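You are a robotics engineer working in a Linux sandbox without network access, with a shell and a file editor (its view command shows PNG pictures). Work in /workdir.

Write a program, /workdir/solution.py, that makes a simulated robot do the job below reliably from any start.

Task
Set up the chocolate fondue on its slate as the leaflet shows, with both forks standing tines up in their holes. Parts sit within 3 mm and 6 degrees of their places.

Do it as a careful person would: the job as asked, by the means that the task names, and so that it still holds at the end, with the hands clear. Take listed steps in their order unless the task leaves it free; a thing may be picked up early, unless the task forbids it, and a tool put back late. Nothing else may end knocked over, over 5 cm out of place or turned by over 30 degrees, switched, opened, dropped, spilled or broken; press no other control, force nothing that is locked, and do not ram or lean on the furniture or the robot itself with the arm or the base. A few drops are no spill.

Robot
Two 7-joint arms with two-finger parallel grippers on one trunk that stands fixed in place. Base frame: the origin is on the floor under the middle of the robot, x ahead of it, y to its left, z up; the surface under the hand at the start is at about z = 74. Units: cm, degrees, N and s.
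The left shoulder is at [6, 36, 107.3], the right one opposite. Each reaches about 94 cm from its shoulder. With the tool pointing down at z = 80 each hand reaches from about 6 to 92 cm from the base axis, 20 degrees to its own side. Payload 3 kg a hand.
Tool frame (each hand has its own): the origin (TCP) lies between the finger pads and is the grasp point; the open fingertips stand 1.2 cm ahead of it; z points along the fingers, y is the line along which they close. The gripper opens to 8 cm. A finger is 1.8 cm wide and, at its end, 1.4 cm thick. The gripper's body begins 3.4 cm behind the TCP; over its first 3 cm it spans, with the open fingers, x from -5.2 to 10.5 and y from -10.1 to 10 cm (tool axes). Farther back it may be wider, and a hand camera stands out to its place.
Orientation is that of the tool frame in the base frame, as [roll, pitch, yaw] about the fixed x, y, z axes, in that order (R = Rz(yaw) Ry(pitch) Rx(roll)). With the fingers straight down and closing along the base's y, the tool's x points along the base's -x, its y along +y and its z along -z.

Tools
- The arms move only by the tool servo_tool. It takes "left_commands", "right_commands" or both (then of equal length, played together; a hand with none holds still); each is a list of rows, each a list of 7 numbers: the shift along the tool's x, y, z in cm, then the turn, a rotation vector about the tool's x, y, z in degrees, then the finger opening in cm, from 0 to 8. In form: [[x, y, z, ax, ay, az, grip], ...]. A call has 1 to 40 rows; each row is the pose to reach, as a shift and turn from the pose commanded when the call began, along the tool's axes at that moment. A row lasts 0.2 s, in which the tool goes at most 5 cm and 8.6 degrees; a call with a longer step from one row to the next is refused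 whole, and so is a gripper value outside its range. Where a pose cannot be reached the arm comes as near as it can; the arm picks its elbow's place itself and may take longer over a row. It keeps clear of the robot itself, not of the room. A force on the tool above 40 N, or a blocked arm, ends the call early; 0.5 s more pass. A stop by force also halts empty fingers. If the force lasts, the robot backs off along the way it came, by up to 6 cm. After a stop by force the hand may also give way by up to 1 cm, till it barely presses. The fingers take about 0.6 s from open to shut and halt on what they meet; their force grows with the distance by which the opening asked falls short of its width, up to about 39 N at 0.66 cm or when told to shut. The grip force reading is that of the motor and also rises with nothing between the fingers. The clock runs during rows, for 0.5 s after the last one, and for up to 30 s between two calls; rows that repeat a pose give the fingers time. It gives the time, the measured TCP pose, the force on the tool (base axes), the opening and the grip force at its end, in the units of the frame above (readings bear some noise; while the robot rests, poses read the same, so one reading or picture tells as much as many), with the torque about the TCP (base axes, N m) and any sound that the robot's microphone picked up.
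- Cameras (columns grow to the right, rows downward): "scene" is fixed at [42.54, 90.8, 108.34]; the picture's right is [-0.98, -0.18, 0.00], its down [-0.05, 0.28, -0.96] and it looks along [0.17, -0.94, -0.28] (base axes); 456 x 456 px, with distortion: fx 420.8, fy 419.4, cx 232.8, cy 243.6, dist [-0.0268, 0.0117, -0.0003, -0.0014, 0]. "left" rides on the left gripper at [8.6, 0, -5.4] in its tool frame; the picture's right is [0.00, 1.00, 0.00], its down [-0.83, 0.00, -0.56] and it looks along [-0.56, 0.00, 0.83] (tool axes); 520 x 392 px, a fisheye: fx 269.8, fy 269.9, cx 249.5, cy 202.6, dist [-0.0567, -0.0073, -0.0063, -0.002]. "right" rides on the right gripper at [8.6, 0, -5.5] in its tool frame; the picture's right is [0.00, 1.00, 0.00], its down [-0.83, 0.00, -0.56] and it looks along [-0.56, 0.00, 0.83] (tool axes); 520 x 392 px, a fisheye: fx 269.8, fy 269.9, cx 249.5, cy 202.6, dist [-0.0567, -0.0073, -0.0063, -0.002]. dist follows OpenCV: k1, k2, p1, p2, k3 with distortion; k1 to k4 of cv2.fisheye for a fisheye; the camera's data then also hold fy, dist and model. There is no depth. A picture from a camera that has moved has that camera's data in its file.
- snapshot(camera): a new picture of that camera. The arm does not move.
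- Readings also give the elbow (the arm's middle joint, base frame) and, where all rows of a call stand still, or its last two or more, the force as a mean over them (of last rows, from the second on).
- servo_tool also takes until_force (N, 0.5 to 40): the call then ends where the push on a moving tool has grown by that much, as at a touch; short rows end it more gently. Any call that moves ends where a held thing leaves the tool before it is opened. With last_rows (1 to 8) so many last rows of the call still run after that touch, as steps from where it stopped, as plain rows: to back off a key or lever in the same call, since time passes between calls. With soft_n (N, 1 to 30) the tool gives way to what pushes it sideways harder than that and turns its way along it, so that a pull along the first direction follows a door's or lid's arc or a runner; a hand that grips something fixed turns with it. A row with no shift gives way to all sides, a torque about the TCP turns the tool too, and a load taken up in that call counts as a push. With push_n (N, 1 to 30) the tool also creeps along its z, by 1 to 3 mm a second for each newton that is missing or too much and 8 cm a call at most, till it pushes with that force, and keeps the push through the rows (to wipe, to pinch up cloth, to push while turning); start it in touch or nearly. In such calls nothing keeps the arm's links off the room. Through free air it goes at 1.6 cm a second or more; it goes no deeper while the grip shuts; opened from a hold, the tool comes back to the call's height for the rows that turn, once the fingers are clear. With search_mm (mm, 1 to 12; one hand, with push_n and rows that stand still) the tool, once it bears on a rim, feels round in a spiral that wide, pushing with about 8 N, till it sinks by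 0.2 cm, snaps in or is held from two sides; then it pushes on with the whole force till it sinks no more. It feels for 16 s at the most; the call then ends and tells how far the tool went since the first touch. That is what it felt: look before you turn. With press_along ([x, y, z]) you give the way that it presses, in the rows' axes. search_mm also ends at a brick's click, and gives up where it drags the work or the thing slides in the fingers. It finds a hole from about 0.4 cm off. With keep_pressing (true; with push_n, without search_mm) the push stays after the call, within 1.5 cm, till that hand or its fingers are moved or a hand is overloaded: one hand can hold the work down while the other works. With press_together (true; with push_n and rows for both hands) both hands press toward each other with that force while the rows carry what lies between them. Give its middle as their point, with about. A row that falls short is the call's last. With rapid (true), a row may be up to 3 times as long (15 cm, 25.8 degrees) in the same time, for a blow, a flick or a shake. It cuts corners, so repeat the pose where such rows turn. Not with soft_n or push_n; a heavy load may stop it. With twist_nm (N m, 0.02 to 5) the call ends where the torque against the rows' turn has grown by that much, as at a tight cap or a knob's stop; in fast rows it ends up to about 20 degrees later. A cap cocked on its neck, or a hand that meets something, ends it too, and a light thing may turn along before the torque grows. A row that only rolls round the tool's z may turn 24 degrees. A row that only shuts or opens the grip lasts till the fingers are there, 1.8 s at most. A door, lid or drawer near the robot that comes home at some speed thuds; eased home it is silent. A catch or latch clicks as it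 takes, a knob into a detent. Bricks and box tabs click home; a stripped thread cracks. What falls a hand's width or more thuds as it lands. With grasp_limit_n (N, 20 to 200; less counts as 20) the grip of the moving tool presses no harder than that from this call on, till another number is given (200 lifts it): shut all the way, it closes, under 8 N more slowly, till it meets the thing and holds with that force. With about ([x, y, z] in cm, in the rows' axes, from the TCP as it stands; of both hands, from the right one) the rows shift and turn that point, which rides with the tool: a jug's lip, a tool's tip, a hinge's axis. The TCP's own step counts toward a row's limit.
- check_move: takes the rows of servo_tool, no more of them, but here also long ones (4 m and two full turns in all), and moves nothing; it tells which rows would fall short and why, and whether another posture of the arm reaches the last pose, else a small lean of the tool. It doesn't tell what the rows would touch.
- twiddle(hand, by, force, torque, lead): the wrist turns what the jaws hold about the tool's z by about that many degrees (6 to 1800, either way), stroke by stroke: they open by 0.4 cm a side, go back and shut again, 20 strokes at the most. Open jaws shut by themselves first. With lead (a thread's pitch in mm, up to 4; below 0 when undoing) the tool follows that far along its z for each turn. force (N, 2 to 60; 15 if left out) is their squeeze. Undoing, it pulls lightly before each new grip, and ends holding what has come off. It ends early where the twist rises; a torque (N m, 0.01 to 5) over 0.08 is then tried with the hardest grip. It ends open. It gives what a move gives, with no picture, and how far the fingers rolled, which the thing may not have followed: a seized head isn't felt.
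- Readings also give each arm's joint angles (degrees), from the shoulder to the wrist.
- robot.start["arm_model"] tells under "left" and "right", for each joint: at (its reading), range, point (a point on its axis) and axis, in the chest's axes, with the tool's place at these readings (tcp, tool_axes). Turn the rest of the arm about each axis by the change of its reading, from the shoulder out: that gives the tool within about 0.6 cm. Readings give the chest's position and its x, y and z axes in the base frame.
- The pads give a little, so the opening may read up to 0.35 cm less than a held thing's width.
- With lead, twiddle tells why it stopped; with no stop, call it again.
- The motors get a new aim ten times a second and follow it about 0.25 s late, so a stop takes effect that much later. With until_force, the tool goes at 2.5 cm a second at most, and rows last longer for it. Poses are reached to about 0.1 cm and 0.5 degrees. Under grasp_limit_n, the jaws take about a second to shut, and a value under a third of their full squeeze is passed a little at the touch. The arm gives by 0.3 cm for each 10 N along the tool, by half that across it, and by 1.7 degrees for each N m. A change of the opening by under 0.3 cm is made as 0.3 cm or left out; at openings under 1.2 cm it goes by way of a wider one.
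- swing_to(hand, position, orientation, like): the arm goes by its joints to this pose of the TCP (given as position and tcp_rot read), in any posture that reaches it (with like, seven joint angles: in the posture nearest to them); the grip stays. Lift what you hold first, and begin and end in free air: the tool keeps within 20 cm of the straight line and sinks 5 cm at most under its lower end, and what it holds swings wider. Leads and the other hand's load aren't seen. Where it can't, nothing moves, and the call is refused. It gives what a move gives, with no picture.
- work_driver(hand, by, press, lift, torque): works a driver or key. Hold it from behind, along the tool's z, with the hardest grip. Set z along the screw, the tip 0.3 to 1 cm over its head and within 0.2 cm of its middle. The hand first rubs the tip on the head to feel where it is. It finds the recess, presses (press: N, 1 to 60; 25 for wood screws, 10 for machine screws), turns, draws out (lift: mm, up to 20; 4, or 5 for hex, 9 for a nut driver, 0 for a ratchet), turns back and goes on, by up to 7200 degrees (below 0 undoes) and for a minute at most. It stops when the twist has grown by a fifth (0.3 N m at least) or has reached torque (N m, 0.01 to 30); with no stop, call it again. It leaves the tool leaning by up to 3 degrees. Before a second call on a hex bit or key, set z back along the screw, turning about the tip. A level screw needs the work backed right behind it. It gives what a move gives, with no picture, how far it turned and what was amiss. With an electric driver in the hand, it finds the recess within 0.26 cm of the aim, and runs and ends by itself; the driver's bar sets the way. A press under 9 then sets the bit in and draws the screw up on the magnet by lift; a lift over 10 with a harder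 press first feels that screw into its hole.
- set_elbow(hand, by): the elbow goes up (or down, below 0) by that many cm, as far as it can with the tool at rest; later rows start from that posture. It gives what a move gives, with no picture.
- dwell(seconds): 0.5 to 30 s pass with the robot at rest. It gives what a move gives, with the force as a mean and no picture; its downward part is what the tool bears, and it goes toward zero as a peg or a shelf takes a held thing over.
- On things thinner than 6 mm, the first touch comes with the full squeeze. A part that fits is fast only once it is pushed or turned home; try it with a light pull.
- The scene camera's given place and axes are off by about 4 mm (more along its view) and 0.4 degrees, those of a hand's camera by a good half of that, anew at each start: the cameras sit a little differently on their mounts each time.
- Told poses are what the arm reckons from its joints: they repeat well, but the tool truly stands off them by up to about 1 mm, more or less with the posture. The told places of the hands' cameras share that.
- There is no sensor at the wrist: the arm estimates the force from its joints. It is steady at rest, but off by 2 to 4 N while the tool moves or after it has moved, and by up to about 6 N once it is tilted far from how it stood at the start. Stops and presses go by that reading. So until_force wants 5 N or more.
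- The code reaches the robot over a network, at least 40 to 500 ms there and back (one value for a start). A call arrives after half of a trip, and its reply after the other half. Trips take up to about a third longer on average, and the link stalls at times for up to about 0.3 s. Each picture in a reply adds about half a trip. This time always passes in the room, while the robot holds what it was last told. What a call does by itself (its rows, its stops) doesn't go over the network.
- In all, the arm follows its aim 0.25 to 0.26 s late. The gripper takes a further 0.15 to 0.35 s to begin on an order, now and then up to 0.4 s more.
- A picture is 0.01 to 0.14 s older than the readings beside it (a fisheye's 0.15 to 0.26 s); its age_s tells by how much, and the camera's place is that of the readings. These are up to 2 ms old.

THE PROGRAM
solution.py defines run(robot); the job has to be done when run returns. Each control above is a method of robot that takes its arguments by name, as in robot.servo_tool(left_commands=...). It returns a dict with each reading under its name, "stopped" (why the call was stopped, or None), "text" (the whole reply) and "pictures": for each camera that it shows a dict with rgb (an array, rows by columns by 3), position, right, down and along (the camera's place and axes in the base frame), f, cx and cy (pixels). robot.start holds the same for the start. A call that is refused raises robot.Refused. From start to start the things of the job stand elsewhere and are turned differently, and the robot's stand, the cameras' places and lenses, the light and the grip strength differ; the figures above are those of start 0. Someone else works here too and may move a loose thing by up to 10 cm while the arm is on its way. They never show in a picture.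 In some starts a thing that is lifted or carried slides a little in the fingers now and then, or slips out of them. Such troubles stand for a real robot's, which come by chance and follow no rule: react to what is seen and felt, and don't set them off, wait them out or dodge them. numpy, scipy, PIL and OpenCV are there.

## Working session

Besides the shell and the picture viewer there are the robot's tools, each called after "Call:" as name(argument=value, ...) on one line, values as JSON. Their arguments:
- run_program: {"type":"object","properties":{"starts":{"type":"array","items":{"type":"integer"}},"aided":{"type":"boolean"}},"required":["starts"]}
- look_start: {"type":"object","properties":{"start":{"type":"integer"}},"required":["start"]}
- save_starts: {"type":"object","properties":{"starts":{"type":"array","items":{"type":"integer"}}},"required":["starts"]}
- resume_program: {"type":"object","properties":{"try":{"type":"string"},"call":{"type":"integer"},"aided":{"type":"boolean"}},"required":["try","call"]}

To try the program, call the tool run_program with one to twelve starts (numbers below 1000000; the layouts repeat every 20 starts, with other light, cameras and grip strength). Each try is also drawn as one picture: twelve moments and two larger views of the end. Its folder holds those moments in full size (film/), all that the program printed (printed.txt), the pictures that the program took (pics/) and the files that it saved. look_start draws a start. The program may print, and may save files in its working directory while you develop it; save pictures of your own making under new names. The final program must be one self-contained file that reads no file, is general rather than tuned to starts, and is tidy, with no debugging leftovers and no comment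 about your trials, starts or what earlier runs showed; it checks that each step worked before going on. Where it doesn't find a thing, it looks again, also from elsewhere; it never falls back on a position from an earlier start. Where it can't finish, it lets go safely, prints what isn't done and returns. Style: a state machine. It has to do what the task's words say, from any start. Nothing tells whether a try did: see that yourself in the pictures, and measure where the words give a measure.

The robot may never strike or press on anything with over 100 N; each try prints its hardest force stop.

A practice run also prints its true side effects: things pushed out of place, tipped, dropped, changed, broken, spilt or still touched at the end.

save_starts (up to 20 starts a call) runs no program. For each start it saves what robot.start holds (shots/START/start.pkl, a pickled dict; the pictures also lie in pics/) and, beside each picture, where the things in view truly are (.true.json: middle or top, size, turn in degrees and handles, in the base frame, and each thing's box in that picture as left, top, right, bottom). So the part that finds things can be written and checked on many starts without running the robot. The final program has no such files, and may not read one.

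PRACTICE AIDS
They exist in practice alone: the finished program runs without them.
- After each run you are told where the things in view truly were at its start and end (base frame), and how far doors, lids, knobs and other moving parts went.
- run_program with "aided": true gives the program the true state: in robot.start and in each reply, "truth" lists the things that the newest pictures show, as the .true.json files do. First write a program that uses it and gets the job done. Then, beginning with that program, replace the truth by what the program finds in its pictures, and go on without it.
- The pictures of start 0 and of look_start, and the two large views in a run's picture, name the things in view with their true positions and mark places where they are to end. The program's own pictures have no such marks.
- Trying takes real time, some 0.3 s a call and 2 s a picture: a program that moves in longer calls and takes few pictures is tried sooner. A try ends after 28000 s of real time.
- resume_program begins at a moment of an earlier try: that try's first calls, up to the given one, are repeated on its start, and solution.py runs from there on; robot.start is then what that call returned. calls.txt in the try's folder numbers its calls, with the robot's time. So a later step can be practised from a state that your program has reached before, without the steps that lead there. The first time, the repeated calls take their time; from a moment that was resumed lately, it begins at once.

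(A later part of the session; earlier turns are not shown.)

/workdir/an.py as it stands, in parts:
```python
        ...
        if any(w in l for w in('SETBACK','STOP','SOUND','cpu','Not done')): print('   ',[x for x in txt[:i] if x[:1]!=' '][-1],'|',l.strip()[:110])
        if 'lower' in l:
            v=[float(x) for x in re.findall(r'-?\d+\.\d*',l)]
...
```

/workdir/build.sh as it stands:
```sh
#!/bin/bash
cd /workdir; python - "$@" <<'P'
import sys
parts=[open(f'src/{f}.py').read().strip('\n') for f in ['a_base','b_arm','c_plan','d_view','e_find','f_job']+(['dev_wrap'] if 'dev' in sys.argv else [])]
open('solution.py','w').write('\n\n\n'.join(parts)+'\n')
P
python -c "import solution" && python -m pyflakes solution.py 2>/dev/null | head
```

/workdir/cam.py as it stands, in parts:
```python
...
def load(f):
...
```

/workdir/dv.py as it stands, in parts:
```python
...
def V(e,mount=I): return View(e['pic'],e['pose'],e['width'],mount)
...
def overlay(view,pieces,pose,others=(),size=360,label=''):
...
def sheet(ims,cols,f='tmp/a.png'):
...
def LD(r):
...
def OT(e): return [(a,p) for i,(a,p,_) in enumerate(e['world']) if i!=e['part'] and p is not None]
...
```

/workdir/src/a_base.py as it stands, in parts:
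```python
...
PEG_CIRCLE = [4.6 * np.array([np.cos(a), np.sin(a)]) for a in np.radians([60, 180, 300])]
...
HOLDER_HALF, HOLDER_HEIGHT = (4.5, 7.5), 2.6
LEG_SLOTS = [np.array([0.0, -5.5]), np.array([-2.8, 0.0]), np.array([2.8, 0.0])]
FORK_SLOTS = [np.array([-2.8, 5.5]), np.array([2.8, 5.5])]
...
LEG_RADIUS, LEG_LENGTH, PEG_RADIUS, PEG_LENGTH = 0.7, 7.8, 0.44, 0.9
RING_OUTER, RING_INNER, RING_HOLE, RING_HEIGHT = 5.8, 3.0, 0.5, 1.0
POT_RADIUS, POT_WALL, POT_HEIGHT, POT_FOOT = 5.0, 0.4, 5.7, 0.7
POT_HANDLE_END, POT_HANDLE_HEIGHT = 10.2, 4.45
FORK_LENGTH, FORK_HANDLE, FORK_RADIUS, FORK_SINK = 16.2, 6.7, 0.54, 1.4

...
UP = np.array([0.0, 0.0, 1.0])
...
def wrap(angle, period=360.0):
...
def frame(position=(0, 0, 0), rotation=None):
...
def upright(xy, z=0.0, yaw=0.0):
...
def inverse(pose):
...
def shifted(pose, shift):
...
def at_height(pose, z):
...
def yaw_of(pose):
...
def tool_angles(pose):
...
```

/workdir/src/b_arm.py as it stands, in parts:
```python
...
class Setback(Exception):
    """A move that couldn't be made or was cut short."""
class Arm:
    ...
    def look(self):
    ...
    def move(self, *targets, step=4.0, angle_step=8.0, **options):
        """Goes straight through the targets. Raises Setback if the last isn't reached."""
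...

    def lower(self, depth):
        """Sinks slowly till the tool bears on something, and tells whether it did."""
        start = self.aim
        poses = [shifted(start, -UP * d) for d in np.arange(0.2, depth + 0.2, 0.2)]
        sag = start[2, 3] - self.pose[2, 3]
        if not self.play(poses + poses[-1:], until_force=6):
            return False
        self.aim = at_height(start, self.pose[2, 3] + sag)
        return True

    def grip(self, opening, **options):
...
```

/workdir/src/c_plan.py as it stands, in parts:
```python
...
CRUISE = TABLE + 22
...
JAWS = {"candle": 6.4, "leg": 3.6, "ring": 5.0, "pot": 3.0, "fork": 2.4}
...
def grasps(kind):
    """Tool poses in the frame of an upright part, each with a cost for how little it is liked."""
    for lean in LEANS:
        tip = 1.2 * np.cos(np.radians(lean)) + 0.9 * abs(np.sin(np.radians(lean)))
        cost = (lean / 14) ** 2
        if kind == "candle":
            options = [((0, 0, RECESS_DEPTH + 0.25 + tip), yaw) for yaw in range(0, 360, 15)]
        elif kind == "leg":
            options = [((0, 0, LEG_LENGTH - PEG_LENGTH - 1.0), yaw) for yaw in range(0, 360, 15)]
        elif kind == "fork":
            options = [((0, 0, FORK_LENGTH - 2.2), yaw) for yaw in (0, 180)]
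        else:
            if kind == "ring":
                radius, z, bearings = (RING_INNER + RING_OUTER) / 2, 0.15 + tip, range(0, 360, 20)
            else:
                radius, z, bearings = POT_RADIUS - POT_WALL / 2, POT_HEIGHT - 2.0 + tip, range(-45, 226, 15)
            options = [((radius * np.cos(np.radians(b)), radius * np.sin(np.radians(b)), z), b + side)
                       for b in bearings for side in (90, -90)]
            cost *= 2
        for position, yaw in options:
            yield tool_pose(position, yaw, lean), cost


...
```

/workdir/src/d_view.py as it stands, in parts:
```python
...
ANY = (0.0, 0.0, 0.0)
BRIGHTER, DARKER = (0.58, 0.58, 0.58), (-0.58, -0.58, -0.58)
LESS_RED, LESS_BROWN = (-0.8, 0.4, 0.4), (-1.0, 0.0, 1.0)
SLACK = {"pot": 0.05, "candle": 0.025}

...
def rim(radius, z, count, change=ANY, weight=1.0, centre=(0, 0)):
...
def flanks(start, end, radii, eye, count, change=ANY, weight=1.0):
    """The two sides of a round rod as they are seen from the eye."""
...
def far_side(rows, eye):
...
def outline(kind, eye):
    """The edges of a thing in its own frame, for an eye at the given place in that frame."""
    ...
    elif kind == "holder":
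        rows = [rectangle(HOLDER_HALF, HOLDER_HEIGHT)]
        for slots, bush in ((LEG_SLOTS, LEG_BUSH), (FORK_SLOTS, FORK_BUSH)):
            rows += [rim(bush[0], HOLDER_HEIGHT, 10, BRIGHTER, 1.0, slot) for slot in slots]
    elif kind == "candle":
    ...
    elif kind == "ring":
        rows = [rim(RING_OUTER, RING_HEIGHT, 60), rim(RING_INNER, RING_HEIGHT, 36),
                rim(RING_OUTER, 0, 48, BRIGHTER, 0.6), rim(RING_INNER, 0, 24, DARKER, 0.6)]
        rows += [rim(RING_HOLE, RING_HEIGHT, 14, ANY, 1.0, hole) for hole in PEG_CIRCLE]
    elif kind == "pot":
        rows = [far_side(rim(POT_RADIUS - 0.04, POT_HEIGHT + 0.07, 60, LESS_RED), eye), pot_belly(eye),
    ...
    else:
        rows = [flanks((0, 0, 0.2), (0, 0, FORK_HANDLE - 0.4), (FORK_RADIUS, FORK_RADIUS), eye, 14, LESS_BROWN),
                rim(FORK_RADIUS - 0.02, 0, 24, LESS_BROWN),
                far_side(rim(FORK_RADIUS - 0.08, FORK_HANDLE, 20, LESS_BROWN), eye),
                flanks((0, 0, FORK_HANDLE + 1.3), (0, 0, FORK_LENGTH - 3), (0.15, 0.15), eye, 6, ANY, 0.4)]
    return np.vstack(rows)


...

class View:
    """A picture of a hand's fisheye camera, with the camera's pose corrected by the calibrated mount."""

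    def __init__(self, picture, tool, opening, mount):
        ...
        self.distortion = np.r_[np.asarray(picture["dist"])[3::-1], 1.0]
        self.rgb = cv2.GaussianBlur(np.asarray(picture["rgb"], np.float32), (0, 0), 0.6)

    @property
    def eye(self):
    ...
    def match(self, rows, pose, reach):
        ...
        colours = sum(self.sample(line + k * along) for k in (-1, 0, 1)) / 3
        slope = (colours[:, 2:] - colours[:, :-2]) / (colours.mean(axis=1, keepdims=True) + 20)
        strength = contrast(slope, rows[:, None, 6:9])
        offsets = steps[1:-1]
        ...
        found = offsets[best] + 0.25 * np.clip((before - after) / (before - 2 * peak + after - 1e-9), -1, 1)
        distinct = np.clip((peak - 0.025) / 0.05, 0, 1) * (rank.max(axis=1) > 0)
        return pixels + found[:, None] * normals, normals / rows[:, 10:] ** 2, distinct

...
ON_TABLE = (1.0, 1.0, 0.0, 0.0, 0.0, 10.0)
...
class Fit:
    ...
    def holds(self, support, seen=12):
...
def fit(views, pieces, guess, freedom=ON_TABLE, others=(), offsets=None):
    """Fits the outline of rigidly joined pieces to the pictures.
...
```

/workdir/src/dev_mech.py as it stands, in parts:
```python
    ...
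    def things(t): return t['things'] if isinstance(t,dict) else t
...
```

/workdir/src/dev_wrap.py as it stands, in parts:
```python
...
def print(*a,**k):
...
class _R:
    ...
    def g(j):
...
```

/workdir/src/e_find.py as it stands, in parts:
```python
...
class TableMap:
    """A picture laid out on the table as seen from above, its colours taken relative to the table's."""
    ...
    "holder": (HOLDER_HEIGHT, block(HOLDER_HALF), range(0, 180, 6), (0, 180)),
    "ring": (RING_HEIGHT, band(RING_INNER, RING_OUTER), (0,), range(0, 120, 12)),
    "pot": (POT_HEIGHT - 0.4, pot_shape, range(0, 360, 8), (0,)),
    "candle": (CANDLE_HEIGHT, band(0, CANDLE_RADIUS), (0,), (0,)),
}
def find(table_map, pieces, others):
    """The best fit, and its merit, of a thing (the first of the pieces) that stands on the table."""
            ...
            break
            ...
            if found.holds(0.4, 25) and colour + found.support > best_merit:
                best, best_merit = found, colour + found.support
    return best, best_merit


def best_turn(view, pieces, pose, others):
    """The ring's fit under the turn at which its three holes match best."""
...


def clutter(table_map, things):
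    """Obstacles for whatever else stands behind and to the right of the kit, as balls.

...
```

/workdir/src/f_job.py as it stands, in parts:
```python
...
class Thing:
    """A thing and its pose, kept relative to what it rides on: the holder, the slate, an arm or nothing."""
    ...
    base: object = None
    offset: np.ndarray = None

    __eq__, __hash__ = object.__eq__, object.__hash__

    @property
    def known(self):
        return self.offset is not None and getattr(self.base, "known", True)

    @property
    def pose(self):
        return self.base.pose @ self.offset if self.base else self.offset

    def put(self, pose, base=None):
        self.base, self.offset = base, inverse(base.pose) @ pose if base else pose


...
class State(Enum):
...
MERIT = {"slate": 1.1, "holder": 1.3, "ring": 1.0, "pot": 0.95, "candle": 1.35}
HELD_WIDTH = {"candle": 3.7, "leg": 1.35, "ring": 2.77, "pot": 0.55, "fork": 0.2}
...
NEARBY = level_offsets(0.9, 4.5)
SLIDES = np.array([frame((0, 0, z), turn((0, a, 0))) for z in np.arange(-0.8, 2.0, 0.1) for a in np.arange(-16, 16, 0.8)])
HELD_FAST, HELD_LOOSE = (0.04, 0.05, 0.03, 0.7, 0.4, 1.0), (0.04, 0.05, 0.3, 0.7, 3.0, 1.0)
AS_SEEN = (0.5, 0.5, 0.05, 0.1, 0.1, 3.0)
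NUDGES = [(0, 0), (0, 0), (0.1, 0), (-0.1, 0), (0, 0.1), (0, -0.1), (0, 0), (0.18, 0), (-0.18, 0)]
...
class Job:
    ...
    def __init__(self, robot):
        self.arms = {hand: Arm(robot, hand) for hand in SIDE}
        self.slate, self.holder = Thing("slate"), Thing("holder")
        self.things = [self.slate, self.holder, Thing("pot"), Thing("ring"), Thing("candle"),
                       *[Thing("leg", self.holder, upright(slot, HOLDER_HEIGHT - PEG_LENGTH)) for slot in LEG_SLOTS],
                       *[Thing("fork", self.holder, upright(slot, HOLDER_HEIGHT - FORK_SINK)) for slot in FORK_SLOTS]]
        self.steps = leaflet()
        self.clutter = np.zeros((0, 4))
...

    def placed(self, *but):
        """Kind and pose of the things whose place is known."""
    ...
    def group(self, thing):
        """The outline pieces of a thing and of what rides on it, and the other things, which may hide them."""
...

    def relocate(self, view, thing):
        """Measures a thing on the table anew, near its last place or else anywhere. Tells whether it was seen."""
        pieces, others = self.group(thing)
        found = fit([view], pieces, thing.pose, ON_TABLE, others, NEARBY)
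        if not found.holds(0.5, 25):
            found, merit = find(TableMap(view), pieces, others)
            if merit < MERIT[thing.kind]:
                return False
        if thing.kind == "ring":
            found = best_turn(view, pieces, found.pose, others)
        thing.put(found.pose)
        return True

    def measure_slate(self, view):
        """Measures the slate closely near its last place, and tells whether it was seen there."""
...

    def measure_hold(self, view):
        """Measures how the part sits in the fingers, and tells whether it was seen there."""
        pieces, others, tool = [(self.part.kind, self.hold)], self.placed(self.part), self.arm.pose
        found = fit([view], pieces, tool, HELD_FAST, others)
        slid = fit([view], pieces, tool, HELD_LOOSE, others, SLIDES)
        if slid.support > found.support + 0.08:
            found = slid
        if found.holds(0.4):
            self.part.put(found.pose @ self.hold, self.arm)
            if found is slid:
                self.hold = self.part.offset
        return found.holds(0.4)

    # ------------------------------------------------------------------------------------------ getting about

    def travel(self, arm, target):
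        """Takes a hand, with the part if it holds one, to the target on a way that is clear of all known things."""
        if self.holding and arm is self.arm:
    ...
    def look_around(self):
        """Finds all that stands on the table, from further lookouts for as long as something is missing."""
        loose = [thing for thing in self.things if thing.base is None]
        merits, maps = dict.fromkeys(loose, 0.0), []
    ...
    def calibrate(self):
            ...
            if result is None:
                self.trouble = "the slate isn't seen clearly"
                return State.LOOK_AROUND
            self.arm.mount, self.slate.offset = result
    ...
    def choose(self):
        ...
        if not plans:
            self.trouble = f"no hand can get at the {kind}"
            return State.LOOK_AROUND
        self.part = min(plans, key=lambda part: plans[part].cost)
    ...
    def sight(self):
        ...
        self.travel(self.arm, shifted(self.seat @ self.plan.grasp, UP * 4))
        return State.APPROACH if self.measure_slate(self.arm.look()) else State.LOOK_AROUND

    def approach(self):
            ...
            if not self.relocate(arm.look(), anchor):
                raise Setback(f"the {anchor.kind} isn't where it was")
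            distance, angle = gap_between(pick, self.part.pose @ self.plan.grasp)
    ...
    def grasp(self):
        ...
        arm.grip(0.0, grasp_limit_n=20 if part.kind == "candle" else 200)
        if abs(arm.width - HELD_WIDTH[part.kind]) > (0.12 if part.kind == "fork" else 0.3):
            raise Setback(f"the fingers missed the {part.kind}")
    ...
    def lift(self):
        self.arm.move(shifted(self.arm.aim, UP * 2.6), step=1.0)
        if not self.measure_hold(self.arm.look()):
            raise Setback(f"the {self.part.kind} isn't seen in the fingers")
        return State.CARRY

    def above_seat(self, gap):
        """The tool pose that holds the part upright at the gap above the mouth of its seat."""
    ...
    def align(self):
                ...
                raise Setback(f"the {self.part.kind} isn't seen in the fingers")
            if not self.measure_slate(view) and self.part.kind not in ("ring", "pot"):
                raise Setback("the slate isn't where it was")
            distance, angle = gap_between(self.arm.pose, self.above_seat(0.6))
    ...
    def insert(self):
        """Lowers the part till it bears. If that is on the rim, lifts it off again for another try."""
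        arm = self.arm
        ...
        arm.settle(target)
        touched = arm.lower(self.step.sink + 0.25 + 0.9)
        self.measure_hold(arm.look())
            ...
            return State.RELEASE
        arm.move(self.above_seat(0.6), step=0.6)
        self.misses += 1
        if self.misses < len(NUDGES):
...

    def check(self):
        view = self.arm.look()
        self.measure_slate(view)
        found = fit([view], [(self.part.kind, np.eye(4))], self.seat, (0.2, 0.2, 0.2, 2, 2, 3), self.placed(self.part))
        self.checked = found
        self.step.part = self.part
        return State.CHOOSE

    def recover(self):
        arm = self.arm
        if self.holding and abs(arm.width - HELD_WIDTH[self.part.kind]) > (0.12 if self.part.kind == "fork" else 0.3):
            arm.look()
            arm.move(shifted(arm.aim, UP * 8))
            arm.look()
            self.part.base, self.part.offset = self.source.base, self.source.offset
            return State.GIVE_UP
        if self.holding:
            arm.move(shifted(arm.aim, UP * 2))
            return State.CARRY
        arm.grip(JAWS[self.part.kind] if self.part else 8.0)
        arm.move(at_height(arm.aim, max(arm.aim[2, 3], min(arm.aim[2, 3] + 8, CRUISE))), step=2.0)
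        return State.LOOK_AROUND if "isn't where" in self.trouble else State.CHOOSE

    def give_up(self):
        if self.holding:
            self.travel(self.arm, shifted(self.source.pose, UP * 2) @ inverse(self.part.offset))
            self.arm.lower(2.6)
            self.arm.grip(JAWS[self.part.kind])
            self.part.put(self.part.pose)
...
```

```bash
cd /workdir && python - <<'E'
import re
p='src/d_view.py'; s=open(p).read()
s=s.replace('SLACK = {"pot": 0.05, "candle": 0.025}','SLACK = {"pot": 0.05, "fork": 0.04, "candle": 0.025}')
s=s.replace('''        rows = [flanks((0, 0, 0.2), (0, 0, FORK_HANDLE - 0.4), (FORK_RADIUS, FORK_RADIUS), eye, 14, LESS_BROWN),
                rim(FORK_RADIUS - 0.02, 0, 24, LESS_BROWN),
                far_side(rim(FORK_RADIUS - 0.08, FORK_HANDLE, 20, LESS_BROWN), eye),
                flanks((0, 0, FORK_HANDLE + 1.3), (0, 0, FORK_LENGTH - 3), (0.15, 0.15), eye, 6, ANY, 0.4)]''','''        rows = [flanks((0, 0, 0.5), (0, 0, FORK_HANDLE - 0.4), (FORK_RADIUS, FORK_RADIUS), eye, 12, LESS_BROWN),
                rim(FORK_RADIUS - 0.04, 0.12, 24, LESS_BROWN, 1.5),
                far_side(rim(FORK_RADIUS - 0.07, FORK_HANDLE + 0.05, 20, LESS_BROWN, 1.5), eye),
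                flanks((0, 0, FORK_HANDLE + 1.3), (0, 0, FORK_LENGTH - 3), (0.16, 0.16), eye, 6, ANY, 0.4)]''')
s=s.replace('''                rim(RING_OUTER, 0, 48, BRIGHTER, 0.6), rim(RING_INNER, 0, 24, DARKER, 0.6)]
        rows += [rim(RING_HOLE, RING_HEIGHT, 14, ANY, 1.0, hole) for hole in PEG_CIRCLE]
''','''                rim(RING_OUTER, 0, 48, BRIGHTER, 0.6), rim(RING_INNER, 0, 24, DARKER, 0.6), outline("holes", eye)]
    elif kind == "holes":
        rows = [rim(RING_HOLE, RING_HEIGHT, 14, ANY, 1.0, hole) for hole in PEG_CIRCLE]
''')
open(p,'w').write(s)
p='src/a_base.py'; s=open(p).read()
s=s.replace("16.2, 6.7, 0.54, 1.4","16.2, 6.7, 0.53, 1.4")
open(p,'w').write(s)
p='src/c_plan.py'; s=open(p).read()
s=s.replace("POT_RADIUS - POT_WALL / 2, POT_HEIGHT - 2.0","POT_RADIUS - 0.34, POT_HEIGHT - 2.0")
open(p,'w').write(s)
E
cat src/dev_truth.py | head -30
cat > t22.py <<'E'
exec(open('dv.py').read()); exec(open('src/f_job.py').read())
import sys,glob
def TT(e): t=e['truth']; return (t['things'] if isinstance(t,dict) else t) or []
ims=[]
for d in sorted(sum([glob.glob(f'runs/{a}*') for a in sys.argv[1:]],[])):
    L=pickle.load(open(d+'/log.pkl','rb')); print('==',d)
    for k,e in enumerate(L):
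        if e['kind']=='ring' and e['tag']=='approach':
            v=V(e,e['mount']); tr=[t for t in TT(e) if t['name'].endswith('ring')][0]
            f=fit([v],[('ring',I)],upright(tr['centre'][:2],74,17),ON_TABLE,OT(e),NEARBY); P=f.pose
            P=upright(P[:2,3],74,0); A=np.arange(0,120,3)
            fs=[fit([v],[('holes',I)],P@upright((0,0),0,a),(.04,.04,0,0,0,2),OT(e)) for a in A]
            sc=np.array([q.support*min(1,q.seen/20) for q in fs]); b=sc.argmax(); far=np.abs(wrap(A-A[b],120))>12
            print(k,'err %.1f'%wrap(yaw_of(fs[b].pose)-tr['yaw'],120),'score %.2f/%d next %.2f'%(sc[b],fs[b].seen,sc[far].max()))
            if sc[b]-sc[far].max()<.2: ims.append(overlay(v,[('ring',I)],fs[b].pose,OT(e),400,f'{d[-3:]} {k}'))
sheet(ims,4)
E
python t22.py 008
```

```text
def true_world(things):
    w={'leg':[],'fork':[]}
    for t in things:
        k=t['name'].split()[-1]
        if t['name'].split()[0] not in('fondue','warmer','fork'): continue
        P=upright(t['centre'],t['foot_top_z'][0],t['yaw'])
        if k=='pot': P=P@frame((0,2.6,0))
        if k in('leg','fork'): w[k].append(P)
        else: w[k]=P
    return w
== runs/008_start101
41 err -0.3 score 0.86/42 next 0.38
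42 err 0.6 score 0.91/32 next 0.40
43 err 0.3 score 1.00/28 next 0.40
== runs/008_start103
44 err -0.2 score 1.00/42 next 0.39
45 err 0.2 score 0.98/42 next 0.38
46 err -0.0 score 0.98/42 next 0.41
== runs/008_start104
55 err 0.2 score 0.90/42 next 0.21
56 err 0.3 score 0.93/42 next 0.29
57 err 0.3 score 0.95/42 next 0.26
== runs/008_start105
43 err 0.2 score 0.73/42 next 0.67
44 err -21.6 score 0.77/28 next 0.74
46 err 0.2 score 0.72/42 next 0.68
48 err 0.4 score 0.84/42 next 0.75
49 err 0.8 score 0.91/35 next 0.73
50 err 0.4 score 0.83/33 next 0.77
== runs/008_start106
41 err 0.0 score 0.96/42 next 0.25
42 err -0.4 score 0.95/42 next 0.21
43 err -0.3 score 1.00/42 next 0.38
== runs/008_start107
43 err -0.5 score 0.91/42 next 0.30
44 err -0.5 score 1.00/36 next 0.44
45 err -0.5 score 0.93/28 next 0.44
== runs/008_start108
51 err 0.5 score 0.86/42 next 0.61
52 err 0.1 score 0.82/33 next 0.77
53 err 0.1 score 0.93/30 next 0.84
55 err -0.2 score 0.92/42 next 0.57
57 err 0.8 score 0.84/42 next 0.53
58 err 21.1 score 0.84/28 next 0.79
59 err 0.1 score 0.87/31 next 0.79
== runs/008_start109
41 err -0.1 score 0.93/42 next 0.47
42 err 0.2 score 0.91/33 next 0.64
43 err 0.3 score 0.87/31 next 0.55
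```

View /workdir/tmp/a.png

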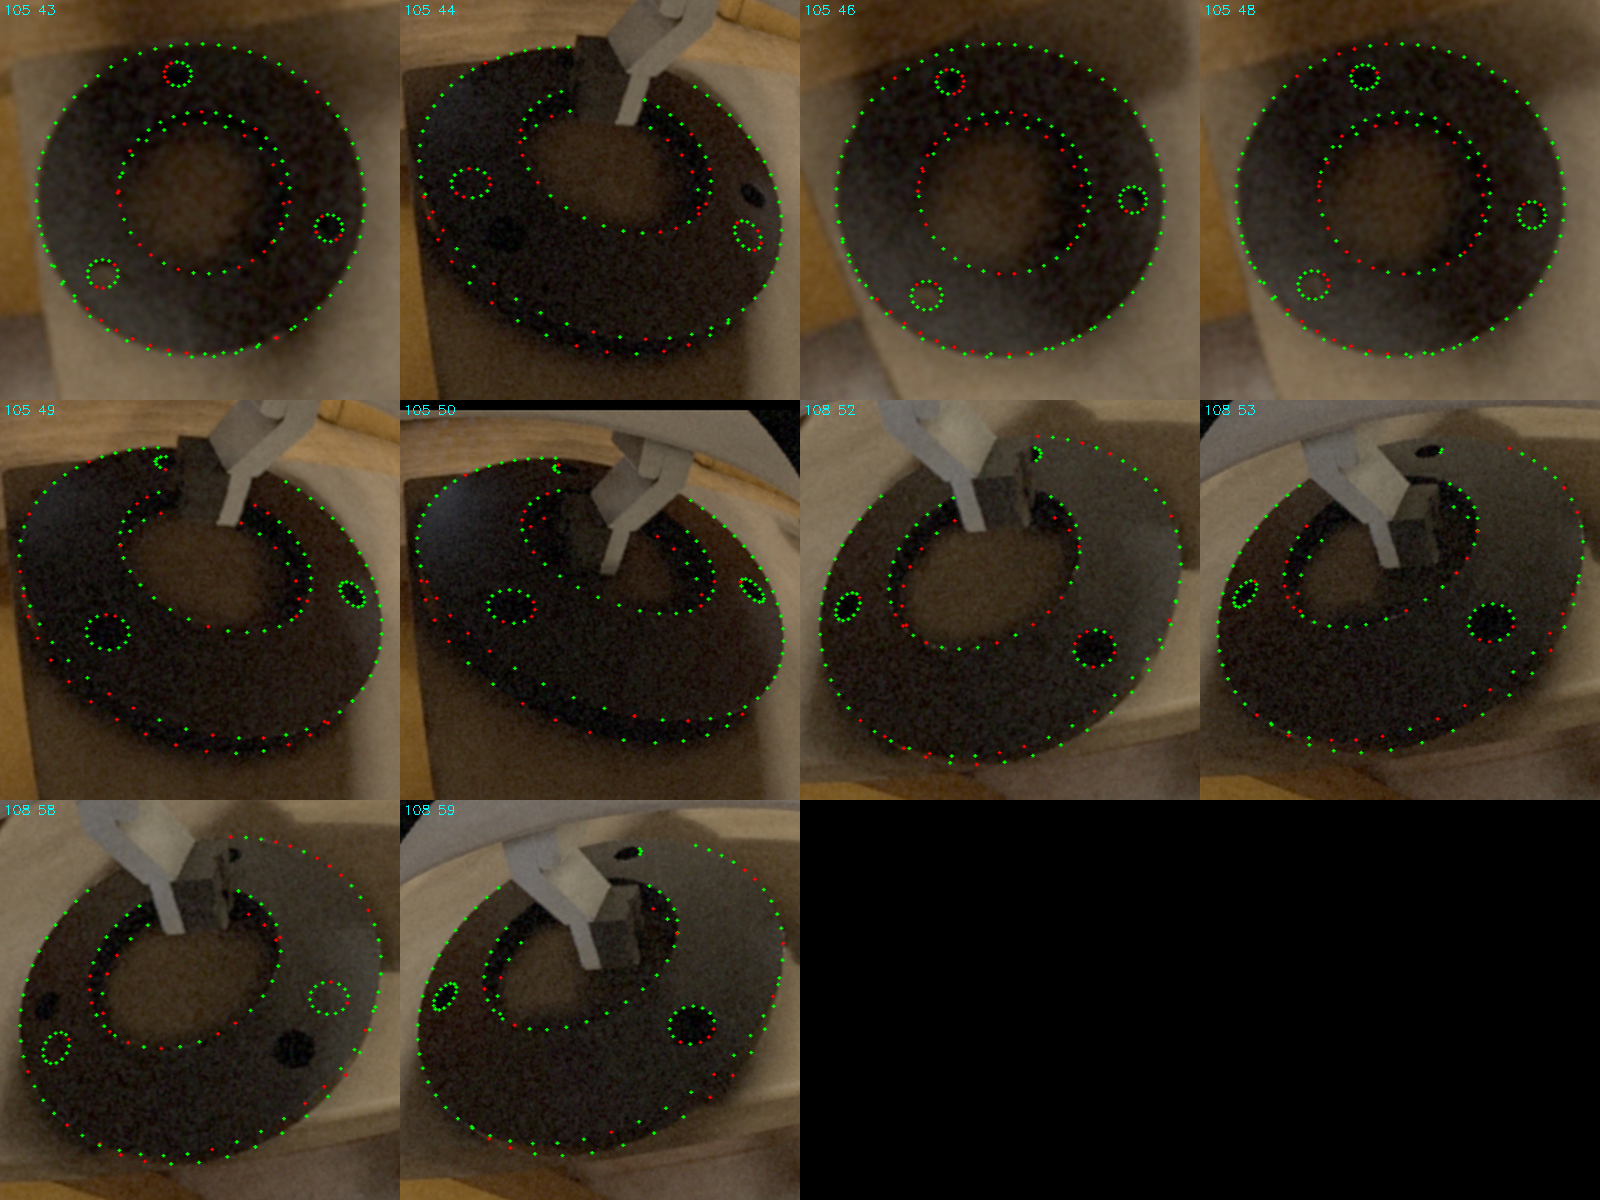

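```bash
cd /workdir && cat > t23.py <<'E'
exec(open('dv.py').read())
for s in (101,103,104,105,106,107,108,109):
    L=LD((8,s))
    for h in 'lr':
        es=[e for e in L if e['hand'][0]==h][-2:-1]
        for e in es:
            raw=e['pic']['rgb'].astype(np.float32); v=V(e); b=cv2.GaussianBlur(raw,(0,0),2.5).mean(2)
            d=np.abs(v.rgb[:,2:]-v.rgb[:,:-2])[40:-40,60:-60]/2; bb=b[:,1:-1][40:-40,60:-60]
            hp=np.abs(v.rgb-cv2.GaussianBlur(v.rgb,(0,0),1.))[40:-40,60:-60]
            print(s,h,'grain %.2f'%(np.median(hp)),[ (lo,round(float(np.median(d[(bb>lo)&(bb<hi)])*1.48),1)) for lo,hi in((3,12),(12,25),(25,50),(50,100),(100,200)) if ((bb>lo)&(bb<hi)).sum()>300])
E
python t23.py
```

```text
101 l grain 0.29 [(3, 0.5), (12, 0.6), (25, 0.9), (50, 0.8), (100, 1.1)]
101 r grain 0.45 [(3, 0.8), (12, 0.8), (25, 1.4), (50, 1.0), (100, 1.0)]
103 l grain 0.76 [(3, 1.2), (12, 1.2), (25, 1.3), (50, 1.9), (100, 4.3)]
103 r grain 0.45 [(3, 0.6), (12, 0.7), (25, 1.1), (50, 1.3), (100, 1.4)]
104 l grain 0.35 [(3, 0.5), (12, 0.5), (25, 1.0), (50, 1.0), (100, 0.9)]
104 r grain 0.37 [(3, 0.4), (12, 0.6), (25, 0.8), (50, 1.0), (100, 1.8)]
105 l grain 0.29 [(3, 0.6), (12, 0.5), (25, 0.9), (50, 0.8), (100, 1.5)]
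105 r grain 0.69 [(3, 1.0), (12, 1.1), (25, 1.8), (50, 1.4), (100, 3.6)]
106 l grain 0.41 [(3, 0.8), (12, 0.8), (25, 0.9), (50, 0.9), (100, 3.1)]
106 r grain 0.32 [(3, 0.4), (12, 0.4), (25, 0.8), (50, 0.8), (100, 2.2)]
107 l grain 0.93 [(12, 1.2), (25, 1.7), (50, 1.8), (100, 2.3)]
107 r grain 0.48 [(3, 0.6), (12, 0.7), (25, 1.2), (50, 1.2), (100, 2.3)]
108 l grain 0.76 [(3, 1.2), (12, 1.3), (25, 1.9), (50, 1.6), (100, 2.0)]
108 r grain 0.67 [(3, 1.1), (12, 1.2), (25, 1.8), (50, 1.3), (100, 3.8)]
109 l grain 0.39 [(3, 0.5), (12, 0.7), (25, 0.9), (50, 1.0), (100, 3.2)]
109 r grain 0.48 [(3, 0.8), (12, 0.9), (25, 1.3), (50, 1.2), (100, 6.1)]
```

```bash
cd /workdir && python - <<'E'
p='src/d_view.py'; s=open(p).read()
s=s.replace('''np.float32), (0, 0), 0.6)
''','''np.float32), (0, 0), 0.6)
        self.grain = np.median(np.abs(self.rgb - cv2.GaussianBlur(self.rgb, (0, 0), 1.0))[40:-40, 60:-60])
''')
s=s.replace('''        slope = (colours[:, 2:] - colours[:, :-2]) / (colours.mean(axis=1, keepdims=True) + 20)
''','''        level = colours.mean(axis=1) + 20
        slope = (colours[:, 2:] - colours[:, :-2]) / level[:, None]
''')
s=s.replace('''        distinct = np.clip((peak - 0.025) / 0.05, 0, 1) * (rank.max(axis=1) > 0)
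''','''        floor = np.maximum(GK * self.grain * np.where(rows[:, 6:9].any(axis=1), 0.7, 1.0) / level.mean(axis=1), 0.025)
        distinct = np.clip((peak - floor) / 0.05, 0, 1) * (rank.max(axis=1) > 0)
''')
s=s.replace('class View:','GK = 3.5\n\n\nclass View:')
open(p,'w').write(s)
E
cat > t24.py <<'E'
exec(open('dv.py').read()); exec(open('src/f_job.py').read())
from collections import defaultdict
D=[]
for s in (101,103,104,105,106,107,108,109):
    L=LD((8,s))
    for k,e in enumerate(L):
        if e['tag'] in('check','align') and not (s in(101,107) and e['kind']=='fork') and not(s==106 and e['kind']=='pot'): D.append((e['tag']+' '+e['kind'],V(e,e['mount']),e['kind'],e['world'][e['part']][1],OT(e)))
        if e['tag']=='align': D.append(('slate',V(e,e['mount']),'slate',e['world'][0][1],[(a,p) for a,p,_ in e['world'][1:]]))
        if e['tag']=='approach' and e['kind'] in('ring','pot','candle') and L[k+1]['tag']=='lift': D.append(('pick '+e['kind'],V(e,e['mount']),e['kind'],e['world'][e['part']][1],OT(e)))
for GK in (0,2.5,3.5,5):
    R=defaultdict(list); rng=np.random.default_rng(0)
    for name,v,kind,P,oth in D:
        a=rng.uniform(0,6.3); Q=shifted(P,np.array([np.cos(a),np.sin(a),0])*(2.2 if kind!='candle' else 4.5))
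        fr=(.15,.15,.1,1,1,2); f=fit([v],[(kind,I)],P,fr,oth); g=fit([v],[(kind,I)],Q,fr,oth)
        if f.seen>12 and g.seen>12: R[name].append((f.support,g.support))
    print('GK',GK)
    for n in sorted(R): r=np.array(R[n]); print('  %-14s true mean %.2f min %.2f | false mean %.2f max %.2f'%(n,r[:,0].mean(),r[:,0].min(),r[:,1].mean(),r[:,1].max()))
E
python t24.py
```

```text
GK 0
  align candle   true mean 0.83 min 0.59 | false mean 0.22 max 0.53
  align fork     true mean 0.87 min 0.65 | false mean 0.12 max 0.39
  align leg      true mean 0.83 min 0.63 | false mean 0.19 max 0.46
  align pot      true mean 0.84 min 0.73 | false mean 0.17 max 0.30
  align ring     true mean 0.85 min 0.58 | false mean 0.32 max 0.57
  check candle   true mean 1.00 min 1.00 | false mean 0.19 max 0.35
  check fork     true mean 0.89 min 0.64 | false mean 0.16 max 0.39
  check leg      true mean 0.87 min 0.73 | false mean 0.15 max 0.48
  check pot      true mean 0.88 min 0.76 | false mean 0.12 max 0.20
  check ring     true mean 0.80 min 0.73 | false mean 0.29 max 0.46
  pick candle    true mean 0.95 min 0.65 | false mean 0.25 max 0.47
  pick pot       true mean 0.85 min 0.76 | false mean 0.15 max 0.29
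  pick ring      true mean 0.87 min 0.83 | false mean 0.36 max 0.60
  slate          true mean 0.94 min 0.68 | false mean 0.16 max 0.39
GK 2.5
  align candle   true mean 0.83 min 0.59 | false mean 0.22 max 0.50
  align fork     true mean 0.87 min 0.65 | false mean 0.10 max 0.27
  align leg      true mean 0.83 min 0.62 | false mean 0.18 max 0.42
  align pot      true mean 0.84 min 0.73 | false mean 0.16 max 0.30
  align ring     true mean 0.83 min 0.58 | false mean 0.28 max 0.38
  check candle   true mean 1.00 min 1.00 | false mean 0.18 max 0.32
  check fork     true mean 0.89 min 0.65 | false mean 0.14 max 0.38
  check leg      true mean 0.87 min 0.72 | false mean 0.14 max 0.36
  check pot      true mean 0.88 min 0.76 | false mean 0.11 max 0.20
  check ring     true mean 0.79 min 0.65 | false mean 0.21 max 0.32
  pick candle    true mean 0.95 min 0.64 | false mean 0.21 max 0.39
  pick pot       true mean 0.85 min 0.76 | false mean 0.15 max 0.26
  pick ring      true mean 0.84 min 0.74 | false mean 0.29 max 0.40
  slate          true mean 0.94 min 0.68 | false mean 0.15 max 0.38
GK 3.5
  align candle   true mean 0.83 min 0.59 | false mean 0.21 max 0.47
  align fork     true mean 0.87 min 0.65 | false mean 0.08 max 0.28
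  align leg      true mean 0.83 min 0.64 | false mean 0.16 max 0.36
  align pot      true mean 0.84 min 0.73 | false mean 0.16 max 0.30
  align ring     true mean 0.82 min 0.60 | false mean 0.23 max 0.30
  check candle   true mean 1.00 min 1.00 | false mean 0.17 max 0.29
  check fork     true mean 0.89 min 0.61 | false mean 0.12 max 0.36
  check leg      true mean 0.87 min 0.69 | false mean 0.11 max 0.32
  check pot      true mean 0.88 min 0.76 | false mean 0.11 max 0.20
  check ring     true mean 0.77 min 0.62 | false mean 0.16 max 0.25
  pick candle    true mean 0.95 min 0.63 | false mean 0.20 max 0.34
  pick pot       true mean 0.85 min 0.75 | false mean 0.14 max 0.24
  pick ring      true mean 0.82 min 0.69 | false mean 0.23 max 0.30
  slate          true mean 0.93 min 0.70 | false mean 0.13 max 0.35
GK 5
  align candle   true mean 0.83 min 0.59 | false mean 0.19 max 0.49
  align fork     true mean 0.86 min 0.64 | false mean 0.07 max 0.27
  align leg      true mean 0.82 min 0.62 | false mean 0.12 max 0.30
  align pot      true mean 0.84 min 0.73 | false mean 0.16 max 0.32
  align ring     true mean 0.81 min 0.69 | false mean 0.17 max 0.27
  check candle   true mean 1.00 min 1.00 | false mean 0.14 max 0.23
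  check fork     true mean 0.86 min 0.58 | false mean 0.10 max 0.30
  check leg      true mean 0.86 min 0.67 | false mean 0.10 max 0.31
  check pot      true mean 0.88 min 0.76 | false mean 0.10 max 0.20
  check ring     true mean 0.74 min 0.57 | false mean 0.11 max 0.18
  pick candle    true mean 0.94 min 0.63 | false mean 0.16 max 0.26
  pick pot       true mean 0.85 min 0.74 | false mean 0.13 max 0.21
  pick ring      true mean 0.77 min 0.56 | false mean 0.15 max 0.20
  slate          true mean 0.92 min 0.69 | false mean 0.10 max 0.32
```

```bash
cd /workdir && sed -i 's/^GK = 3.5$//; s/np.maximum(GK \* self.grain \* np.where(rows\[:, 6:9\].any(axis=1), 0.7, 1.0)/np.maximum(self.grain * np.where(rows[:, 6:9].any(axis=1), 2.5, 3.5)/' src/d_view.py && cat -s src/d_view.py > tmp/x && python - <<'E'
import re
p='src/d_view.py'; s=open(p).read(); s=re.sub(r'\n{4,}','\n\n\n',s); open(p,'w').write(s)
E
python t22.py 008 | grep -A8 '105\|108'
```

```text
== runs/008_start105
43 err 0.2 score 0.52/42 next 0.20
44 err -0.2 score 0.52/34 next 0.30
46 err 0.2 score 0.45/42 next 0.18
48 err 0.3 score 0.49/42 next 0.21
49 err 0.6 score 0.68/35 next 0.28
50 err 0.3 score 0.73/33 next 0.42
== runs/008_start106
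41 err -0.1 score 0.93/42 next 0.18
--
== runs/008_start108
51 err 0.1 score 0.75/42 next 0.17
52 err 0.7 score 0.82/32 next 0.41
53 err 0.1 score 0.79/30 next 0.34
55 err 0.6 score 0.79/42 next 0.15
57 err 0.4 score 0.74/42 next 0.21
58 err 0.1 score 0.77/33 next 0.35
59 err 0.1 score 0.84/31 next 0.39
== runs/008_start109Traceback (most recent call last):
  File "/workdir/t22.py", line 16, in <module>
    sheet(ims,4)
    ~~~~~^^^^^^^
  File "<string>", line 23, in sheet
    return _nx.concatenate(arrs, 0, dtype=dtype, casting=casting)
           ~~~~~~~~~~~~~~~^^^^^^^^^^^^^^^^^^^^^^^^^^^^^^^^^^^^^^^
ValueError: need at least one array to concatenate
```

```bash
cd /workdir && cp -r src tmp/src_v8 && python - <<'E'
p='src/e_find.py'; s=open(p).read()
a=s.index('def best_turn'); b=s.index('def clutter')
s=s[:a]+'''def best_turn(view, pose, others):
    """The ring's pose under the turn at which its three holes match best."""
    fits = [fit([view], [("holes", np.eye(4))], pose @ upright((0, 0), 0, angle), (0.04, 0.04, 0, 0, 0, 2), others)
            for angle in range(-60, 60, 3)]
    turned = max(fits, key=lambda found: found.support * min(found.seen, 20))
    return fit([view], [("ring", np.eye(4))], turned.pose, ON_TABLE, others).pose


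'''+s[b:]
s=s.replace('''(0,), range(0, 120, 12)),''','''(0,), (0,)),''')
s=s.replace('''                best, best_merit = found, colour + found.support
    return best''','''                best, best_merit = found, colour + found.support
    if best and kind == "ring":
        best.pose = best_turn(table_map.view, best.pose, others)
    return best''')
open(p,'w').write(s)

p='src/b_arm.py'; s=open(p).read()
s=s.replace('def lower(self, depth):','def lower(self, depth, force=6):').replace('until_force=6):','until_force=force):')
open(p,'w').write(s)

p='src/f_job.py'; s=open(p).read()
s=s.replace('''    offset: np.ndarray = None

    __eq__''','''    offset: np.ndarray = None
    lost: bool = False

    __eq__''')
s=s.replace('return self.offset is not None and getattr(self.base, "known", True)','return not self.lost and getattr(self.base, "known", True)')
s=s.replace('''        self.base, self.offset = base, inverse(base.pose) @ pose if base else pose
''','''        self.base, self.offset, self.lost = base, inverse(base.pose) @ pose if base else pose, False
''')
s=s.replace('''        self.slate, self.holder = Thing("slate"), Thing("holder")
        self.things = [self.slate, self.holder, Thing("pot"), Thing("ring"), Thing("candle"),
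                       *[Thing("leg", self.holder, upright(slot, HOLDER_HEIGHT - PEG_LENGTH)) for slot in LEG_SLOTS],
                       *[Thing("fork", self.holder, upright(slot, HOLDER_HEIGHT - FORK_SINK)) for slot in FORK_SLOTS]]
''','''        self.things = [Thing(kind, lost=True) for kind in ("slate", "holder", "pot", "ring", "candle")]
        self.slate, self.holder = self.things[:2]
        self.things += [Thing("leg", self.holder, upright(slot, HOLDER_HEIGHT - PEG_LENGTH)) for slot in LEG_SLOTS]
        self.things += [Thing("fork", self.holder, upright(slot, HOLDER_HEIGHT - FORK_SINK)) for slot in FORK_SLOTS]
''')
a=s.index('SLIDES ='); b=s.index('AS_SEEN =')
s=s[:a]+'''SLIDES = np.array([frame((0, 0, -drop)) for drop in np.arange(-0.5, 2.6, 0.05)])
IN_HAND = {"candle": (0.06, 0.05, 0.03, 1.0, 1.0, 0), "leg": (0.08, 0.08, 0.03, 0.5, 0.4, 0),
           "ring": (0.1, 0.07, 0.1, 1.5, 1.0, 2.0), "pot": (0.1, 0.07, 0.12, 1.5, 0.7, 3.0),
           "fork": (0.08, 0.1, 0.03, 0.7, 0.4, 0)}
'''+s[b:]
a=s.index('    def relocate'); b=s.index('    def measure_slate')
s=s[:a]+'''    def relocate(self, view, thing):
        """Measures a thing on the table anew, near its last place or else anywhere. Tells whether it was seen."""
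        pieces, others = self.group(thing)
        found = fit([view], pieces, thing.pose, ON_TABLE, others, NEARBY)
        if not found.holds(0.5, 25):
            found, merit = find(TableMap(view), pieces, others)
            if merit < MERIT[thing.kind]:
                return False
        thing.put(best_turn(view, found.pose, others) if thing.kind == "ring" else found.pose)
        return True

'''+s[b:]
a=s.index('    def measure_hold'); b=s.index('    # ------------------------------------------------------------------------------------------ getting about')
s=s[:a]+'''    def measure_hold(self, view):
        """Measures how the part sits in the fingers, where it may have slid down, and tells whether it was seen."""
        tool, kind, others = self.arm.pose, self.part.kind, self.placed(self.part)
        held = tool @ self.hold
        pivot = upright(held[:2, 3], tool[2, 3], tool_angles(tool)[0])
        pieces = [(kind, inverse(pivot) @ held)]
        found = fit([view], pieces, pivot, IN_HAND[kind], others)
        slid = fit([view], pieces, pivot, np.add(IN_HAND[kind], (0, 0, 0.3, 0, 0, 0)), others, SLIDES)
        has_slid = slid.support > found.support + 0.1 and abs(slid.pose[2, 3] - pivot[2, 3]) > 0.2
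        found = slid if has_slid else found
        if found.holds(0.4):
            self.part.put(found.pose @ pieces[0][1], self.arm)
            if has_slid:
                self.hold = self.part.offset
        return found.holds(0.4)

'''+s[b:]
s=s.replace('''    @property
    def seat(self):''','''    @property
    def gripped(self):
        """Whether the fingers stand as far apart as the part is thick."""
        return abs(self.arm.width - HELD_WIDTH[self.part.kind]) < (0.12 if self.part.kind == "fork" else 0.3)

    @property
    def seat(self):''')
s=s.replace('''if abs(arm.width - HELD_WIDTH[part.kind]) > (0.12 if part.kind == "fork" else 0.3):''','if not self.gripped:')
s=s.replace('''loose = [thing for thing in self.things if thing.base is None]''','''loose = [thing for thing in self.things if thing.lost]''')
s=s.replace('''                self.trouble = "the slate isn't seen clearly"
''','''                self.trouble, self.slate.lost = "the slate isn't seen clearly", True
''')
s=s.replace('''            self.trouble = f"no hand can get at the {kind}"
            return State.LOOK_AROUND''','''            self.trouble = f"no hand can get at the {kind}"
            return State.GIVE_UP''')
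s=s.replace('''        return State.APPROACH if self.measure_slate(self.arm.look()) else State.LOOK_AROUND''','''        if not self.measure_slate(self.arm.look()):
            self.lose(self.slate)
        return State.APPROACH''')
s=s.replace('''                raise Setback(f"the {anchor.kind} isn't where it was")''','''                self.lose(anchor)''')
s=s.replace('''    def placed(self, *but):''','''    @staticmethod
    def lose(thing):
        thing.lost = True
        raise Setback(f"the {thing.kind} isn't where it was")

    def placed(self, *but):''')
s=s.replace('''        if not self.measure_hold(self.arm.look()):
            raise Setback(f"the {self.part.kind} isn't seen in the fingers")
        return State.CARRY''','''        self.measure_hold(self.arm.look())
        if not self.gripped:
            raise Setback(f"the {self.part.kind} has slipped out")
        return State.CARRY''')
s=s.replace('''            if not self.measure_slate(view) and self.part.kind not in ("ring", "pot"):
                raise Setback("the slate isn't where it was")''','''            if not self.measure_slate(view):
                if self.relocate(view, self.slate):
                    return State.CARRY
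                raise Setback("the slate isn't where it was")''')
a=s.index('        touched = arm.lower(self.step.sink'); b=s.index('        arm.move(self.above_seat(0.6), step=0.6)\n')
s=s[:a]+'''        for force in (6, 15):
            touched = arm.lower(self.part.pose[2, 3] - self.seat[2, 3] + 0.9, force)
            if not self.gripped:
                raise Setback(f"the {self.part.kind} has slipped out")
            if touched and self.part.pose[2, 3] - self.seat[2, 3] < 0.5 * self.step.sink:
                return State.RELEASE
'''+s[b:]
s=s.replace('"""Lowers the part till it bears. If that is on the rim, lifts it off again for another try."""','"""Lowers the part till it bears, and presses on if it stands high. If it still does, lifts it for another try."""')
a=s.index('    def check(self)'); b=s.index('    def give_up')
s=s[:a]+'''    def check(self):
        view = self.arm.look()
        self.measure_slate(view)
        found = fit([view], [(self.part.kind, np.eye(4))], self.seat, (0.2, 0.2, 0.2, 2, 2, 3), self.placed(self.part))
        if not found.holds(0.5):
            self.lose(self.part)
        self.step.part = self.part
        return State.CHOOSE

    def recover(self):
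        arm = self.arm
        if self.holding and self.gripped:
            arm.move(shifted(arm.aim, UP * 2))
            return State.CARRY
        if self.holding:
            self.part.put(self.part.pose)
            self.part.lost = True
            arm.look()
        arm.grip(JAWS[self.part.kind] if self.part else 8.0)
        arm.move(at_height(arm.aim, max(arm.aim[2, 3], min(arm.aim[2, 3] + 8, CRUISE))), step=2.0)
        if self.part and self.part.lost and self.part.kind in ("leg", "fork"):
            arm.look()
            self.travel(arm, at_height(arm.aim, 104))
            arm.look()
            return State.GIVE_UP
        return State.LOOK_AROUND if any(thing.lost for thing in self.things) else State.CHOOSE

'''+s[b:]
open(p,'w').write(s)
E
sed -i "s/if 'lower' in l:/if l.strip().startswith('lower'):/" an.py
./build.sh dev; python t9.py 2>&1 | tail -24
```

```text
0 sl 1.5 1.6 | ho 1.5 1.6 | po 1.2 0.9[X0,-115] | ri 1.5 1.1[X1,7] | ca 1.9 1.9 3.4
1 sl 1.9 1.5 | ho 1.6 1.6 | po 1.2 0.9 | ri 1.7 1.7 | ca 2.0 1.9 3.2
2 sl 1.6 1.3 | ho -- 1.6 | po 1.4 0.9[X1,-1] | ri -- 1.3[X0,-16] | ca -- 1.9 3.1
3 sl 1.5 1.6 | ho 1.4 1.6 | po 1.0 0.9[X0,79] | ri 1.5 1.0[X2,18] | ca 1.9 1.9 3.3
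4 sl 1.9 1.6 | ho 1.6 1.5 | po 1.3 0.9 | ri 1.4 1.5 | ca 1.9 2.0 3.1
5 sl 1.4 1.5 | ho -- 1.6 | po 1.0 0.8[X0,72] | ri 1.5 1.1[X1,15] | ca 1.9 2.0 3.2
6 sl 1.2 1.4 | ho 1.1 1.4 | po 0.9 1.0[X1,-4] | ri 1.0 1.3[X2,-10] | ca 1.9 1.9 3.3
7 sl 1.6 1.6 | ho -- 1.5 | po 1.3 0.9[X1,-179] | ri 1.5 -- | ca 1.9 -- 3.0
8 sl 1.6 1.6 | ho -- 1.6 | po 1.6 0.9 | ri 1.6 1.5 | ca 1.9 1.9 3.1
9 sl 1.4 1.6 | ho 1.5 1.6 | po 1.2 0.9[X1,-139] | ri 1.5 -- | ca 1.9 1.9 3.0
10 sl 1.5 1.5 | ho -- 1.6 | po 1.2 1.0 | ri 1.6 1.7 | ca 1.9 2.0 3.2
11 sl 1.6 1.5 | ho -- 1.6 | po 1.2 1.0 | ri 1.7 1.3 | ca 1.9 1.9 3.2
12 sl 1.6 1.6 | ho 1.1[X1,-0] 1.5 | po 1.3 -- | ri 1.4 1.5 | ca 1.9 1.9 3.1
13 sl 1.9 1.5 | ho 1.5 1.7 | po 1.4 -- | ri 1.5 -- | ca 1.9 1.1[X52,-0] 2.8
14 sl 1.7 1.7 | ho 1.5 1.7 | po 1.3 0.9[X0,73] | ri 1.5 1.6 | ca 1.7 1.9 2.8
15 sl 1.8 1.5 | ho 1.6 1.6 | po 1.3 0.8[X1,-84] | ri 1.5 1.6 | ca 1.9 1.9 3.0
16 sl 1.5 1.5 | ho 1.1[X3,180] 1.7 | po 1.1 1.0 | ri 1.4 1.6 | ca 1.9 1.9 3.1
17 sl 1.5 1.6 | ho 1.5 1.5 | po 1.2 0.9[X1,165] | ri 1.4 -- | ca 1.9 1.9 3.0
18 sl 1.5 1.4 | ho 1.6 1.7 | po 1.1 -- | ri 1.4 1.5 | ca 1.7 2.0 3.0
19 sl 1.5 1.6 | ho -- 1.6 | po 1.0 1.0 | ri 1.5 -- | ca 1.9 1.9 2.9
```

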